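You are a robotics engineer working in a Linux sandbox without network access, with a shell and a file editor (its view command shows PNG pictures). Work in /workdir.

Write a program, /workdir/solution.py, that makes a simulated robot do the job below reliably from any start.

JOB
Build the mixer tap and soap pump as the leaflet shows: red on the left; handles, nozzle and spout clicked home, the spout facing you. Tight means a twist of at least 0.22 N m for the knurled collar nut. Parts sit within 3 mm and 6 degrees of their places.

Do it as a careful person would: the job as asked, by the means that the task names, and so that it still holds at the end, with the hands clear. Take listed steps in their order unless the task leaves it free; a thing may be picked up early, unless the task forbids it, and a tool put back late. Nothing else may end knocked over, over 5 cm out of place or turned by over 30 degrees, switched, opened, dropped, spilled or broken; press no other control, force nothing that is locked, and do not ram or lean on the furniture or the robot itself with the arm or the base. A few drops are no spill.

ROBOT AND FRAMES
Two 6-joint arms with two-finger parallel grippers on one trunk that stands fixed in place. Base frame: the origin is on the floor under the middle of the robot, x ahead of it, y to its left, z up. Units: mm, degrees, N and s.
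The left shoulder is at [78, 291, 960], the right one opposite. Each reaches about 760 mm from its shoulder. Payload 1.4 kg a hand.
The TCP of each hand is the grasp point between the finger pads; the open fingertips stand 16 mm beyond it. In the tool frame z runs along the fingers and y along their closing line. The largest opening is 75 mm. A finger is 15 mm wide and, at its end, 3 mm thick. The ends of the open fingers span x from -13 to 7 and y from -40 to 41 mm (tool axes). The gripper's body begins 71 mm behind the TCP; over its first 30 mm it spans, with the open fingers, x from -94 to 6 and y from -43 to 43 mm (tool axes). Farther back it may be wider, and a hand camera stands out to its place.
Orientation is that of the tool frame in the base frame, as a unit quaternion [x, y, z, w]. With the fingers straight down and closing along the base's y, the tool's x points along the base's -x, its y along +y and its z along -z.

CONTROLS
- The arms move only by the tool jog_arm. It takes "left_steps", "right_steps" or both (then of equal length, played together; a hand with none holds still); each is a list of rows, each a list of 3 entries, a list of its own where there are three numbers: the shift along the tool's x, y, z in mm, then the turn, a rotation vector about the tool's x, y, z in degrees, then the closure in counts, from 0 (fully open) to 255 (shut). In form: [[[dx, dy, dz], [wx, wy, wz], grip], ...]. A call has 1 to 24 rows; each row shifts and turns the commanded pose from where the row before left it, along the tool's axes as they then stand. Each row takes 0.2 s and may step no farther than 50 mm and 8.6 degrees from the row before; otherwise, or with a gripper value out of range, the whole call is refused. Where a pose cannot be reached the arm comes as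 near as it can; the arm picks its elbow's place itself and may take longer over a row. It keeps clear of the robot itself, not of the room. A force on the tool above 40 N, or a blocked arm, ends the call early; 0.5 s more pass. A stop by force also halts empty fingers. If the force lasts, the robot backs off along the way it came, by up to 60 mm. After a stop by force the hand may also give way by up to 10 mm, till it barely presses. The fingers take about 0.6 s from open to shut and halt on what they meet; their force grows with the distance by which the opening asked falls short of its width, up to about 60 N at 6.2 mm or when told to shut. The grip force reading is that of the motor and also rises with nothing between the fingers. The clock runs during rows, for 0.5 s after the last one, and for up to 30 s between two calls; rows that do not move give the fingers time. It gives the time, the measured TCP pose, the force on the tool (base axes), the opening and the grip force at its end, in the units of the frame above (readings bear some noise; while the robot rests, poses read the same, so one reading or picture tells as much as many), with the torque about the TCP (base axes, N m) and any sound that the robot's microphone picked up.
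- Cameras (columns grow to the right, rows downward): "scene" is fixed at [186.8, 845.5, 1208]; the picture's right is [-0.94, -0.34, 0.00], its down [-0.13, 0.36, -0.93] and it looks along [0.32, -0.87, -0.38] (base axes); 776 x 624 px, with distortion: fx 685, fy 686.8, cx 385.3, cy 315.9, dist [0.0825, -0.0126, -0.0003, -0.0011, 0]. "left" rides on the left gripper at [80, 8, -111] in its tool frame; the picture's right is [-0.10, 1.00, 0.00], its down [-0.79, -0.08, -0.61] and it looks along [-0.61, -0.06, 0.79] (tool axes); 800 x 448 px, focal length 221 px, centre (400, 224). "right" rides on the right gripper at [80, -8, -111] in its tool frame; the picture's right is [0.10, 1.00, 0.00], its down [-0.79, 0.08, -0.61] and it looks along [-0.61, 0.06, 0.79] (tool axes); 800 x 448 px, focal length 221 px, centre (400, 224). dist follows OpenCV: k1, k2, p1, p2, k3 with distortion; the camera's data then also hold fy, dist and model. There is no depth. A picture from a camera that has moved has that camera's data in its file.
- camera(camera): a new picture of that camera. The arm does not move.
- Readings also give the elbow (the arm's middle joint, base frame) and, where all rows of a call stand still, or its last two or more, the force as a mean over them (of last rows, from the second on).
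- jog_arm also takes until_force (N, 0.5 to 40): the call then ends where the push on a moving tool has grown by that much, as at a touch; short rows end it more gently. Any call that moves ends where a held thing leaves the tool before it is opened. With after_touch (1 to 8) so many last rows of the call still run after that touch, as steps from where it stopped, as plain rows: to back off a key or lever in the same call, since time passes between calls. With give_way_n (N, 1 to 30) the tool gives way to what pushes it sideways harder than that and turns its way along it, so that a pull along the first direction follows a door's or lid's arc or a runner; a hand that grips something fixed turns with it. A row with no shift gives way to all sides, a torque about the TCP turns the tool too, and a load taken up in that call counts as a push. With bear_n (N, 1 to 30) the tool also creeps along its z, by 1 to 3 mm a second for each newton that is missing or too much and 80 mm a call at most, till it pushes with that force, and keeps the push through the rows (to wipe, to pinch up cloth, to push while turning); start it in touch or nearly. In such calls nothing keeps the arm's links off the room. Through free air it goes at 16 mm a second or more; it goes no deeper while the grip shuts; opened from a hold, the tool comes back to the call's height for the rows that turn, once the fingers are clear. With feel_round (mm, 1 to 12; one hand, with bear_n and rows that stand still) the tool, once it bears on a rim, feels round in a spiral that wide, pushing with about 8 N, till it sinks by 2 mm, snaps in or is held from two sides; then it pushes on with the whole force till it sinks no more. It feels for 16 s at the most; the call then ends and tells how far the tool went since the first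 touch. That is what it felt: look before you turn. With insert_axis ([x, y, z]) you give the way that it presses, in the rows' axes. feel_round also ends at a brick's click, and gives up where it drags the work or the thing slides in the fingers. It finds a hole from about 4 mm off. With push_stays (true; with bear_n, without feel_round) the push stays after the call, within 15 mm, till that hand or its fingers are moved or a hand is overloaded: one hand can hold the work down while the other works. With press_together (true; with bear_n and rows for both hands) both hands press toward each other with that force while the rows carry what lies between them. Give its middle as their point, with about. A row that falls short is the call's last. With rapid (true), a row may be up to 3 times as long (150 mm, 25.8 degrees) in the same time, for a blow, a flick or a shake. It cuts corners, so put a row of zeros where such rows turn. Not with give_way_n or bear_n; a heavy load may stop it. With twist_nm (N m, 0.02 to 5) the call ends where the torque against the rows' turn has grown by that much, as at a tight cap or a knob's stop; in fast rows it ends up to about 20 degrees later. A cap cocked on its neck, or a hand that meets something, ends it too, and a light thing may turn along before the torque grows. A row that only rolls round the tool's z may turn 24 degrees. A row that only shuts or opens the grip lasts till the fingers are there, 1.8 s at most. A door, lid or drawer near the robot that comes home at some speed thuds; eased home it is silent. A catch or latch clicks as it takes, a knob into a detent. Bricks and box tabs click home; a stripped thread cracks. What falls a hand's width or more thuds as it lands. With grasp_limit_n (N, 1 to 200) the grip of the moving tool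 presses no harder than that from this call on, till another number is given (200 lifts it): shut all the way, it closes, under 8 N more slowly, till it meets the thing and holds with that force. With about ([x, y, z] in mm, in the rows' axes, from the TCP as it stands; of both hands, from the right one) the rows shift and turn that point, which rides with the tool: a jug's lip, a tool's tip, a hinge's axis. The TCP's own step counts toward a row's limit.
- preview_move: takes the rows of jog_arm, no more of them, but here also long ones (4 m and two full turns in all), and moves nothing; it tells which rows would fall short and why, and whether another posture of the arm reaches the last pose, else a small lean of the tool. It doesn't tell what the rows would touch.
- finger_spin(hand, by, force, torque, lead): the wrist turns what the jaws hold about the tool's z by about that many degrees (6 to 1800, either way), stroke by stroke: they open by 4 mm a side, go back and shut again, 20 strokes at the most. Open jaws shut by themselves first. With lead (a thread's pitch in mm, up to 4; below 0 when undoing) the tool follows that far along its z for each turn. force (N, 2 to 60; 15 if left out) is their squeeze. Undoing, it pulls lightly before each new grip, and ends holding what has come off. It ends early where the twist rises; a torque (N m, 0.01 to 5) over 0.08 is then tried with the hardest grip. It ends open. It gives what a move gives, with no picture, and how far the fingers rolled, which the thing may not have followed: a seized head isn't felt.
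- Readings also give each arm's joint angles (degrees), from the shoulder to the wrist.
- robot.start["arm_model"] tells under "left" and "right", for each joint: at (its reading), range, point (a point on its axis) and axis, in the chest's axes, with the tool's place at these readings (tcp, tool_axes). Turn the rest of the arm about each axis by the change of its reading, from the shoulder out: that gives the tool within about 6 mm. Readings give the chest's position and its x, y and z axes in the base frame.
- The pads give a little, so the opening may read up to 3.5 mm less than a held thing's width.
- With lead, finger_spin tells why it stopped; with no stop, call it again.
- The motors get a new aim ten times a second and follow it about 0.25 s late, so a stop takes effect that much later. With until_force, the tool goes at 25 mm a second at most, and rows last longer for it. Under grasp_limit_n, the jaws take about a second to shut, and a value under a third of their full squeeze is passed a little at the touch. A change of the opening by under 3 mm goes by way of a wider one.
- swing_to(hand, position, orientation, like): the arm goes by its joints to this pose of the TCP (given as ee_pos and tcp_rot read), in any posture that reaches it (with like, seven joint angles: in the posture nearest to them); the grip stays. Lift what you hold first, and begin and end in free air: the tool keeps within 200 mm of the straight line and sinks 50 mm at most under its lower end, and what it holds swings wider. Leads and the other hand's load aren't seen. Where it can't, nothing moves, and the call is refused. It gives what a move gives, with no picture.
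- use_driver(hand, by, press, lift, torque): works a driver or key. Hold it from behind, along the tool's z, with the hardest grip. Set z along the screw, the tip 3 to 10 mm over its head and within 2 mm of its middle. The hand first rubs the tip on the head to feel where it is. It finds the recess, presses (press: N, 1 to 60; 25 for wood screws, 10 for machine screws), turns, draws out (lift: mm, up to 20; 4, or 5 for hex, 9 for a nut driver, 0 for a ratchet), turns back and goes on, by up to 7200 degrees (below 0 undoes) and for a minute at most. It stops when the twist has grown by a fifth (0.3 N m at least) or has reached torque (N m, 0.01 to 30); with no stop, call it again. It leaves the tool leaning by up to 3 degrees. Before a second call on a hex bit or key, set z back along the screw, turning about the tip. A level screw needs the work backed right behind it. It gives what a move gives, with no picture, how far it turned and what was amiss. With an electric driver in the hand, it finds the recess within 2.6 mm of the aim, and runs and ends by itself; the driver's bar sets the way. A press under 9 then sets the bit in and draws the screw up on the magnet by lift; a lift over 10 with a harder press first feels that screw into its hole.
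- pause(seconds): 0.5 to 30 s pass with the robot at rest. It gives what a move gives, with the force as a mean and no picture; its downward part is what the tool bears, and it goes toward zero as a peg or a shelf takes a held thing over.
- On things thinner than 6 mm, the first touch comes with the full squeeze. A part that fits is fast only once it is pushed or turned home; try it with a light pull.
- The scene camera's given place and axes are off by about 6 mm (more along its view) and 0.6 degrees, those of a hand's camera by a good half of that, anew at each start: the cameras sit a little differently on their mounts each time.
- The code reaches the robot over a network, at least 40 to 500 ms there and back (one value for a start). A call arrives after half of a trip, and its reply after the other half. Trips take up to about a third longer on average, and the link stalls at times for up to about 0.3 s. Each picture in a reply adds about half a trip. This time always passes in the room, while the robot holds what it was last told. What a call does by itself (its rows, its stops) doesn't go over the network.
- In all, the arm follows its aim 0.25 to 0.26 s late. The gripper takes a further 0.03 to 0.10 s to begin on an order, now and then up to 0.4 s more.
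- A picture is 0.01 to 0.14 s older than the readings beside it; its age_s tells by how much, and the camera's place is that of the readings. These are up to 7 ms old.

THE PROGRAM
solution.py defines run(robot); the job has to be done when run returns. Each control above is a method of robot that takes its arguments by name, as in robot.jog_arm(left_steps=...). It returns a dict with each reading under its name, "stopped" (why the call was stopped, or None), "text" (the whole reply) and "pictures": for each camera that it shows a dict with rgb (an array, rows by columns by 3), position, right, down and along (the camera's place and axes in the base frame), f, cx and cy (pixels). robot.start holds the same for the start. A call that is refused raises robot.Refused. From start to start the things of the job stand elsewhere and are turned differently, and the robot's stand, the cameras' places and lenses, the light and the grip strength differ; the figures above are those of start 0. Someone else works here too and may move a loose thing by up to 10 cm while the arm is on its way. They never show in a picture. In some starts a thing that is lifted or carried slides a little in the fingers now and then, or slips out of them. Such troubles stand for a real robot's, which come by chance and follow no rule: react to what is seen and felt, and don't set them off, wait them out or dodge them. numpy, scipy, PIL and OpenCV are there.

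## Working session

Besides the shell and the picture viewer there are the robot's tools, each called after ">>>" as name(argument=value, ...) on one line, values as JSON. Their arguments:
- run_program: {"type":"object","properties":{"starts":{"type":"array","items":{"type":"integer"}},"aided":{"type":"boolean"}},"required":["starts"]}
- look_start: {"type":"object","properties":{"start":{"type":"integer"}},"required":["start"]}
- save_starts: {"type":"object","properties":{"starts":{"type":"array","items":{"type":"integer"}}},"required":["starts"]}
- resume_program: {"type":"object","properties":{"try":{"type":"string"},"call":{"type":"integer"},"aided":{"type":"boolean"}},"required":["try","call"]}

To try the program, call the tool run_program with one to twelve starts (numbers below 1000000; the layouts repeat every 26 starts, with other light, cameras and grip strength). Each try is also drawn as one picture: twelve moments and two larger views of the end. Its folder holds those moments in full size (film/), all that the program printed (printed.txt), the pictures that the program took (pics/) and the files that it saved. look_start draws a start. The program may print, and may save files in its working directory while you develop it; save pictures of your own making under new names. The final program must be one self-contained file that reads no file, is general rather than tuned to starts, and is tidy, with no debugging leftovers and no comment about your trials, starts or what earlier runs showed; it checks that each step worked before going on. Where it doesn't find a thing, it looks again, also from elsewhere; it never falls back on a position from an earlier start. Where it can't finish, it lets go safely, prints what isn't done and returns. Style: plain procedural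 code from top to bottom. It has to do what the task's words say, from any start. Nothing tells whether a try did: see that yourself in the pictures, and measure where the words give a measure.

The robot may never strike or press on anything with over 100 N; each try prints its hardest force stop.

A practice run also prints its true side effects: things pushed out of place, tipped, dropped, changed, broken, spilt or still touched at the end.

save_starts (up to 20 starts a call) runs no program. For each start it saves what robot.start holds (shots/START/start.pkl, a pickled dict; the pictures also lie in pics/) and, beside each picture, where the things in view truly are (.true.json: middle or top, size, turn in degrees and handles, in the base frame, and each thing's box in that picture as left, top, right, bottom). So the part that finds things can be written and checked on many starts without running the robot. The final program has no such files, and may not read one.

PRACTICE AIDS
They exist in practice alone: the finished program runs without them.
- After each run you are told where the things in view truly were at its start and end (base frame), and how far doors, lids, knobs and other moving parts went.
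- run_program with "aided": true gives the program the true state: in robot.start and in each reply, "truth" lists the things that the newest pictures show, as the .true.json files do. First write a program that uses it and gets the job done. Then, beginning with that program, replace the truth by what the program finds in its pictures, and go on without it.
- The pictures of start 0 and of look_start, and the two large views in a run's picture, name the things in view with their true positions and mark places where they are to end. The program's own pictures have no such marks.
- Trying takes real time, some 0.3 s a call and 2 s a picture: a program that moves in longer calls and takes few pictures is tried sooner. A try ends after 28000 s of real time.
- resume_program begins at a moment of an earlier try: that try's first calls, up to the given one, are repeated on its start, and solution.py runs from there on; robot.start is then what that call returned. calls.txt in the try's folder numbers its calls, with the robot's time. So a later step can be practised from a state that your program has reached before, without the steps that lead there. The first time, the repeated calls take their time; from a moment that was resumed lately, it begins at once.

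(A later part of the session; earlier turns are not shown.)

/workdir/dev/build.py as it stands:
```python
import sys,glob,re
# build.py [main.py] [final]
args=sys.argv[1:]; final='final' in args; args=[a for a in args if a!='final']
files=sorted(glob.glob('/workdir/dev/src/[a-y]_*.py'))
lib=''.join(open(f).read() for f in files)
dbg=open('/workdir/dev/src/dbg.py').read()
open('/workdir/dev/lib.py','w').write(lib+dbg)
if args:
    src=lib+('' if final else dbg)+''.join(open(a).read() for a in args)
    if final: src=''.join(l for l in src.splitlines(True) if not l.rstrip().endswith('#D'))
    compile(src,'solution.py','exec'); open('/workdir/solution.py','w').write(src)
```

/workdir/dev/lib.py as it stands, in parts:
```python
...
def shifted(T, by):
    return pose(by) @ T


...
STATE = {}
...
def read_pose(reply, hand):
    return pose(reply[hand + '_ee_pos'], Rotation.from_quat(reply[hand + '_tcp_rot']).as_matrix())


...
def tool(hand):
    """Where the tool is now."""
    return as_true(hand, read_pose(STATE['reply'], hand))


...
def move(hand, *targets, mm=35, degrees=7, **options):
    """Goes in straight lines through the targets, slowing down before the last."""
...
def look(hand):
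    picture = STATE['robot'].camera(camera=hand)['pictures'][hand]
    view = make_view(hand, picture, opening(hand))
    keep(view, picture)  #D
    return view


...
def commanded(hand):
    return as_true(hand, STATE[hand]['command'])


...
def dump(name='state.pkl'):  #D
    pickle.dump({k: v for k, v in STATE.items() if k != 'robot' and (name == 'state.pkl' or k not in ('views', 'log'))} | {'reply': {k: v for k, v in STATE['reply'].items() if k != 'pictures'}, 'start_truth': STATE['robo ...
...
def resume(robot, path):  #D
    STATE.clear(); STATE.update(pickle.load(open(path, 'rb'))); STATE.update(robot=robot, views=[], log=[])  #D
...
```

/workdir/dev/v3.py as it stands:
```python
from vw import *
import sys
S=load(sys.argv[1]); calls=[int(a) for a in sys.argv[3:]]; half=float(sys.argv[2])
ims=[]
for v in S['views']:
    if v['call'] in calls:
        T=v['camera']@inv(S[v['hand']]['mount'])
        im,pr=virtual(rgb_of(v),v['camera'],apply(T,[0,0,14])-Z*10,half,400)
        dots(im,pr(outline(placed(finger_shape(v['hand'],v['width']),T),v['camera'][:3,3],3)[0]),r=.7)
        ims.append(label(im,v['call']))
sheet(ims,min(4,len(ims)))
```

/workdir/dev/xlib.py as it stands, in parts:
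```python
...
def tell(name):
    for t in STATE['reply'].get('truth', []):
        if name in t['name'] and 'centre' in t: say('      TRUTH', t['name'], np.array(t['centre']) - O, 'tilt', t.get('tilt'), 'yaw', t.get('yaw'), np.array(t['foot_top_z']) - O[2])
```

>>> resume_program(try="010_start0", call=60)

```text
start 0: the program ran to its end; ended at 160 s after 68 calls; force stops 0; side effects: tap flange is still touched; picture: runs/012_start0/film.png
truly, at the start (base frame, mm): red tap cartridge middle [468.0, 380.0, 755.0], turned -70.0 degrees; valve shroud middle [600.0, 255.0, 742.0], turned -60.0 degrees; blue tap cartridge middle [424.0, 201.0, 755.0], turned -74.0 degrees; valve shroud middle [519.0, 246.0, 742.0], turned -111.0 degrees; spout bush middle [395.0, -346.0, 747.0], turned -61.0 degrees; spout trim ring middle [410.0, -409.0, 736.0], turned -80.0 degrees; soap pump flange middle [370.0, -275.0, 760.0], turned -90.0 degrees; soap pump middle [440.0, -275.0, 778.0], turned -90.0 degrees; knurled collar nut middle [408.0, 322.0, 737.0], turned -112.0 degrees; red cross handle middle [708.0, 268.0, 744.0], turned -38.0 degrees; knurled collar nut middle [392.0, 103.0, 737.0], turned -87.0 degrees; blue cross handle middle [646.0, 99.0, 744.0], turned -62.0 degrees; swivel spout middle [559.0, -313.0, 842.0], turned 50.0 degrees; soap nozzle middle [489.0, -408.0, 742.0], turned 82.0 degrees
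truly, at the end (base frame, mm): red tap cartridge middle [468.0, 380.0, 755.0], turned -70.0 degrees; valve shroud middle [600.0, 255.0, 742.0], turned -60.0 degrees; blue tap cartridge middle [424.0, 201.0, 755.0], turned -74.0 degrees; valve shroud middle [519.0, 246.0, 742.0], turned -111.0 degrees; soap pump flange middle [538.0, -152.0, 835.0], turned -73.0 degrees; knurled collar nut middle [408.0, 322.0, 737.0], turned -112.0 degrees; red cross handle middle [708.0, 268.0, 744.0], turned -38.0 degrees; knurled collar nut middle [392.0, 103.0, 737.0], turned -87.0 degrees; blue cross handle middle [646.0, 99.0, 744.0], turned -62.0 degrees; swivel spout middle [559.0, -313.0, 842.0], turned 50.0 degrees; leaflet middle [771.0, -10.0, 943.0], turned -90.0 degrees; oak sample middle [490.0, -575.0, 738.0], turned -94.0 degrees; leaflet middle [964.0, -130.0, 923.0], turned 90.0 degrees; blue door sample middle [600.0, -575.0, 738.0], turned -88.0 degrees
```

```bash
cd /workdir; grep REC runs/012_start0/log.txt | cut -c1-420; cat runs/012_start0/printed.txt
```

```text
REC A read-goal [-2.08 -0.46  0.46] cam-goal [-2.37  1.72 -0.38] qr-qg [ 0.06 -0.19 -0.03  0.69 -0.09  0.17] qc-qr [ 0.26  0.14 -0.03 -0.12 -0.06 -0.07]
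REC A read-goal [-0.41  0.13  1.18] cam-goal [-0.37  2.15 -0.1 ] qr-qg [ 0.03 -0.04 -0.33  0.59  0.07  0.29] qc-qr [ 0.2   0.14  0.18 -0.48  0.03 -0.03]
REC A read-goal [-1.23 -0.15  0.18] cam-goal [-1.49  2.19 -0.73] qr-qg [-0.04  0.07 -0.41  0.89  0.29  0.31] qc-qr [ 0.33  0.14  0.02 -0.2  -0.23 -0.07]
REC A read-goal [-1.68 -0.32 -0.61] cam-goal [-1.65  1.78 -1.51] qr-qg [-0.01  0.08 -0.27  0.81  0.1   0.07] qc-qr [ 0.29  0.06  0.24 -0.55 -0.21 -0.1 ]
REC A read-goal [-1.21 -0.35  1.15] cam-goal [-1.3   1.99  0.34] qr-qg [-0.07 -0.11 -0.31  0.84  0.3   0.25] qc-qr [ 0.31  0.13  0.02 -0.25 -0.2  -0.11]
REC A read-goal [-1.37 -0.31 -0.02] cam-goal [-1.18  1.56 -0.88] qr-qg [-0.08 -0.09  0.    0.41  0.35  0.2 ] qc-qr [ 0.23  0.26 -0.24  0.05 -0.12 -0.1 ]
REC A read-goal [-1.78  0.11 -0.52] cam-goal [-1.6   1.72 -1.72] qr-qg [ 0.03 -0.14  0.22  0.18  0.2   0.26] qc-qr [ 0.17  0.19  0.02 -0.29  0.02  0.04]
REC A read-goal [-1.68  0.07  0.29] cam-goal [-1.7   2.35 -0.9 ] qr-qg [ 0.08 -0.03 -0.28  0.85  0.01  0.27] qc-qr [ 0.24  0.08  0.31 -0.66 -0.01 -0.09]
REC A- read-goal [-1.33 -0.68  0.66] cam-goal [-0.84 -1.03 -0.21] qr-qg [ 0.15 -0.2   0.03  0.44 -0.61 -0.27] qc-qr [-0.03  0.12  0.05 -0.22 -0.12 -0.17]
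REC A- read-goal [-1.21  0.05  0.1 ] cam-goal [-0.95 -0.3  -0.75] qr-qg [ 0.18  0.04 -0.32  0.76 -0.44 -0.15] qc-qr [ 0.02  0.09  0.08 -0.21 -0.25 -0.17]
REC A- read-goal [-2.01 -0.13 -0.38] cam-goal [-1.69 -0.31 -1.25] qr-qg [ 0.11 -0.09  0.02  0.54 -0.21 -0.11] qc-qr [ 0.02  0.12  0.03 -0.17 -0.2  -0.21]
REC A- read-goal [-1.27 -0.94  0.17] cam-goal [-0.68 -1.18 -0.49] qr-qg [ 0.09 -0.04 -0.19  0.7  -0.49 -0.16] qc-qr [-0.01  0.11  0.02 -0.21 -0.17 -0.18]
REC A- read-goal [-2.29 -0.97 -0.63] cam-goal [-1.7  -1.08 -1.3 ] qr-qg [ 0.07 -0.23  0.35  0.24 -0.35 -0.25] qc-qr [ 0.02  0.14 -0.03 -0.15 -0.2  -0.11]
REC A- read-goal [-1.71 -1.71  0.22] cam-goal [-1.27 -1.77 -0.88] qr-qg [-0.09 -0.25  0.19  0.4  -0.2  -0.32] qc-qr [ 0.02  0.17 -0.   -0.18 -0.17 -0.1 ]
REC down read-goal [-2.12 -1.43 -0.07] cam-goal [-1.61 -1.24 -0.79] qr-qg [-0.04 -0.29  0.32  0.31 -0.23 -0.36] qc-qr [ 0.05  0.19 -0.14 -0.02 -0.15 -0.09]
REC down read-goal [-1.72 -1.35 -0.57] cam-goal [-1.44 -1.16 -1.71] qr-qg [-0.05 -0.1   0.08  0.46 -0.21 -0.36] qc-qr [ 0.05  0.11  0.14 -0.35 -0.14 -0.05]
REC down read-goal [-1.82 -1.57 -0.26] cam-goal [-1.48 -1.1  -1.19] qr-qg [-0.07 -0.16  0.11  0.5  -0.2  -0.34] qc-qr [ 0.09  0.12  0.08 -0.3  -0.17 -0.1 ]
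REC down read-goal [-1.95 -1.09 -0.24] cam-goal [-1.3  -1.08 -1.04] qr-qg [-0.   -0.3   0.45  0.05 -0.23 -0.26] qc-qr [-0.01  0.24 -0.22  0.05 -0.08 -0.16]
REC B read-goal [-2.   -0.01 -1.5 ] cam-goal [-1.47 -0.24 -2.54] qr-qg [ 0.07 -0.13  0.49 -0.16 -0.06 -0.12] qc-qr [-0.    0.16  0.02 -0.22 -0.16 -0.16]
REC B read-goal [-2.39 -0.27 -0.97] cam-goal [-1.86 -0.81 -1.99] qr-qg [ 0.16 -0.1   0.16  0.43 -0.39 -0.3 ] qc-qr [ 0.01  0.17 -0.02 -0.13 -0.28 -0.1 ]
REC B read-goal [-3.12  0.27 -1.17] cam-goal [-3.25  2.7  -2.7 ] qr-qg [ 0.16 -0.24  0.5   0.13 -0.03  0.19] qc-qr [ 0.31  0.16  0.2  -0.52 -0.13 -0.06]
REC B read-goal [-3.44 -0.56 -0.86] cam-goal [-3.29  0.01 -2.2 ] qr-qg [ 0.07 -0.29  0.42  0.42 -0.1  -0.21] qc-qr [ 0.1   0.18  0.05 -0.23 -0.18 -0.15]
REC B read-goal [-3.32 -0.97 -1.25] cam-goal [-3.5   0.98 -2.45] qr-qg [ 0.1  -0.15  0.18  0.72 -0.24  0.16] qc-qr [ 0.21  0.17  0.04 -0.24  0.01 -0.03]
REC B read-goal [-2.89 -1.48 -1.56] cam-goal [-2.48 -1.94 -2.69] qr-qg [ 0.07 -0.12  0.26  0.52 -0.38  0.11] qc-qr [-0.03  0.21 -0.1  -0.02 -0.12 -0.12]
REC B read-goal [-2.89 -1.1  -1.72] cam-goal [-3.05  1.15 -3.28] qr-qg [-0.08 -0.28  0.73 -0.14  0.14 -0.09] qc-qr [ 0.28  0.22  0.05 -0.31 -0.09 -0.04]
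REC B read-goal [-3.74 -2.3  -2.52] cam-goal [-3.43 -1.8  -3.98] qr-qg [-0.13 -0.19  0.56  0.39  0.02 -0.07] qc-qr [ 0.11  0.23 -0.03 -0.18 -0.2  -0.07]
REC B read-goal [-3.34 -1.67 -2.01] cam-goal [-2.75 -1.9  -3.09] qr-qg [-0.02 -0.37  0.92 -0.22 -0.11  0.07] qc-qr [ 0.03  0.25 -0.18  0.02 -0.26 -0.15]
REC B read-goal [-2.42 -1.87 -1.01] cam-goal [-1.87 -2.15 -2.42] qr-qg [-0.1  -0.25  0.46  0.19  0.07  0.51] qc-qr [ 0.02  0.12  0.23 -0.51 -0.24 -0.09]
REC B read-goal [-2.56 -0.08 -0.5 ] cam-goal [-2.38  1.06 -1.52] qr-qg [ 0.07 -0.29  0.46  0.1   0.02 -0.01] qc-qr [ 0.14  0.23 -0.16 -0.   -0.1  -0.13]
REC B read-goal [-3.15 -1.31 -2.64] cam-goal [-2.89  1.04 -3.77] qr-qg [-0.12 -0.13  0.59  0.08  0.28  0.07] qc-qr [ 0.28  0.45 -0.59  0.42 -0.09 -0.02]
REC B read-goal [-2.75 -1.21 -1.73] cam-goal [-2.37 -1.68 -3.14] qr-qg [ 0.   -0.1   0.3   0.4  -0.07  0.2 ] qc-qr [-0.04  0.22 -0.05 -0.09 -0.12 -0.16]
REC B read-goal [-2.54 -0.36 -0.32] cam-goal [-2.37  0.57 -1.07] qr-qg [ 0.11 -0.31  0.44  0.17 -0.24 -0.22] qc-qr [ 0.1   0.15 -0.04 -0.12 -0.04 -0.14]
REC B read-goal [-2.37 -0.63 -2.15] cam-goal [-1.93 -1.   -3.43] qr-qg [ 0.06 -0.04  0.4   0.08 -0.13  0.01] qc-qr [-0.01  0.14  0.12 -0.33 -0.16 -0.1 ]
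REC B read-goal [-1.71 -0.97  0.05] cam-goal [-1.23 -0.6  -0.82] qr-qg [-0.02 -0.18  0.11  0.43 -0.19 -0.37] qc-qr [ 0.08  0.12  0.07 -0.31 -0.18 -0.07]
```

```bash
cd /workdir/dev; cat > x4.py <<'E'


def run(robot):
    resume(robot, '/workdir/runs/010_start0/mark_bush_done.pkl'); h = 'left'
    STATE['reply'] = robot.start; STATE[h].update(command=read_pose(robot.start, h), grip=255); STATE['calls'] = 113
    try:
        tell('red tap'); look(h); T0 = tool(h)
        for i in range(5):
            move(h, shifted(commanded(h), Z * 4), still=2); tell('red tap'); look(h)
        robot.pause(seconds=3)
        move(h, shifted(commanded(h), Z * 4), still=2); tell('red tap'); look(h)
    except Unfinished as e: print(e)
    finally:
        dump()
E
python3 build.py xlib.py x4.py
```

```text
(no output)
```

>>> resume_program(try="010_start0", call=113, aided=true)

```text
start 0: the program ran to its end; ended at 196 s after 14 calls; force stops 0; side effects: tap valve red is still touched; picture: runs/013_start0/film.png
truly, at the start (base frame, mm): red tap cartridge middle [468.0, 380.0, 755.0], turned -70.0 degrees; valve shroud middle [600.0, 255.0, 742.0], turned -60.0 degrees; blue tap cartridge middle [424.0, 201.0, 755.0], turned -74.0 degrees; valve shroud middle [519.0, 246.0, 742.0], turned -111.0 degrees; spout bush middle [395.0, -346.0, 747.0], turned -61.0 degrees; spout trim ring middle [410.0, -409.0, 736.0], turned -80.0 degrees; soap pump flange middle [370.0, -275.0, 760.0], turned -90.0 degrees; soap pump middle [440.0, -275.0, 778.0], turned -90.0 degrees; knurled collar nut middle [408.0, 322.0, 737.0], turned -112.0 degrees; red cross handle middle [708.0, 268.0, 744.0], turned -38.0 degrees; knurled collar nut middle [392.0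, 103.0, 737.0], turned -87.0 degrees; blue cross handle middle [646.0, 99.0, 744.0], turned -62.0 degrees; swivel spout middle [559.0, -313.0, 842.0], turned 50.0 degrees; soap nozzle middle [489.0, -408.0, 742.0], turned 82.0 degrees
truly, at the end (base frame, mm): red tap cartridge middle [466.0, 379.0, 777.0], turned -69.0 degrees; valve shroud middle [600.0, 255.0, 742.0], turned -60.0 degrees; blue tap cartridge middle [424.0, 201.0, 755.0], turned -74.0 degrees; valve shroud middle [519.0, 246.0, 742.0], turned -111.0 degrees; spout bush middle [540.0, 15.0, 848.0], turned -9.0 degrees; spout trim ring middle [410.0, -409.0, 736.0], turned -80.0 degrees; soap pump flange middle [567.0, -147.0, 817.0], turned -74.0 degrees; soap pump middle [440.0, -275.0, 778.0], turned -90.0 degrees; knurled collar nut middle [408.0, 322.0, 737.0], turned -112.0 degrees; red cross handle middle [708.0, 268.0, 744.0], turned -38.0 degrees; knurled collar nut middle [392.0, 103.0, 737.0], turned -87.0 degrees; blue cross handle middle [646.0, 99.0, 744.0], turned -62.0 degrees; swivel spout middle [559.0, -313.0, 842.0], turned 50.0 degrees; soap nozzle middle [489.0, -408.0, 742.0], turned 82.0 degrees; concrete sample middle [380.0, -575.0, 738.0], turned -87.0 degrees; oak sample middle [490.0, -575.0, 738.0], turned -94.0 degrees
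```

```bash
cd /workdir; cat runs/013_start0/log.txt | cut -c1-320; cat runs/013_start0/printed.txt; cd dev; python3 v3.py 013_start0 35 114 116 118 120 122 124 126
```

```text
      TRUTH red tap cartridge [-73. 365. -39.] tilt 0 yaw -70.0 [-65. -14.]
  115 l 185.8 [-79.  364.3 -15.4] h10 t34.1 lag [1.5 0.5 0.3] F [1.29, 0.29, -1.16] M [0.01, 0.03, 0.01] w 12.4 60.6   
      TRUTH red tap cartridge [-74. 364. -37.] tilt 1 yaw -70.0 [-62. -11.]
  117 l 187.2 [-79.1 364.2 -11.7] h10 t34.1 lag [1.7 0.4 0.4] F [0.17, 0.05, -1.49] M [0.01, -0.02, 0.04] w 12.4 60.2   
      TRUTH red tap cartridge [-74. 364. -33.] tilt 1 yaw -70.0 [-59.  -7.]
  119 l 188.5 [-78.9 364.4  -8. ] h10 t34.1 lag [1.7 0.5 0.8] F [0.98, 0.31, -1.34] M [0.0, -0.02, 0.0] w 12.4 59.5   
      TRUTH red tap cartridge [-74. 364. -29.] tilt 0 yaw -70.0 [-55.  -4.]
  121 l 189.8 [-78.9 365.3  -4.8] h10 t34.1 lag [2.2 1.4 1.5] F [0.28, -0.06, -1.53] M [0.02, -0.06, -0.01] w 12.4 60.1   
      TRUTH red tap cartridge [-74. 364. -26.] tilt 1 yaw -70.0 [-52.   0.]
  123 l 191.1 [-79.1 365.    0.4] h10 t34.1 lag [1.6 1.2 0.4] F [0.87, 0.15, -1.25] M [-0.02, -0.03, -0.04] w 12.4 59.8   
      TRUTH red tap cartridge [-74. 364. -21.] tilt 0 yaw -70.0 [-46.   5.]
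  125 l 196.0 [-78.8 364.9   3.5] h10 t34.0 lag [2.  1.  1.3] F [-0.22, -0.2, -1.29] M [0.01, -0.01, 0.02] w 12.4 60.0   
      TRUTH red tap cartridge [-74. 364. -18.] tilt 1 yaw -69.0 [-44.   8.]
```

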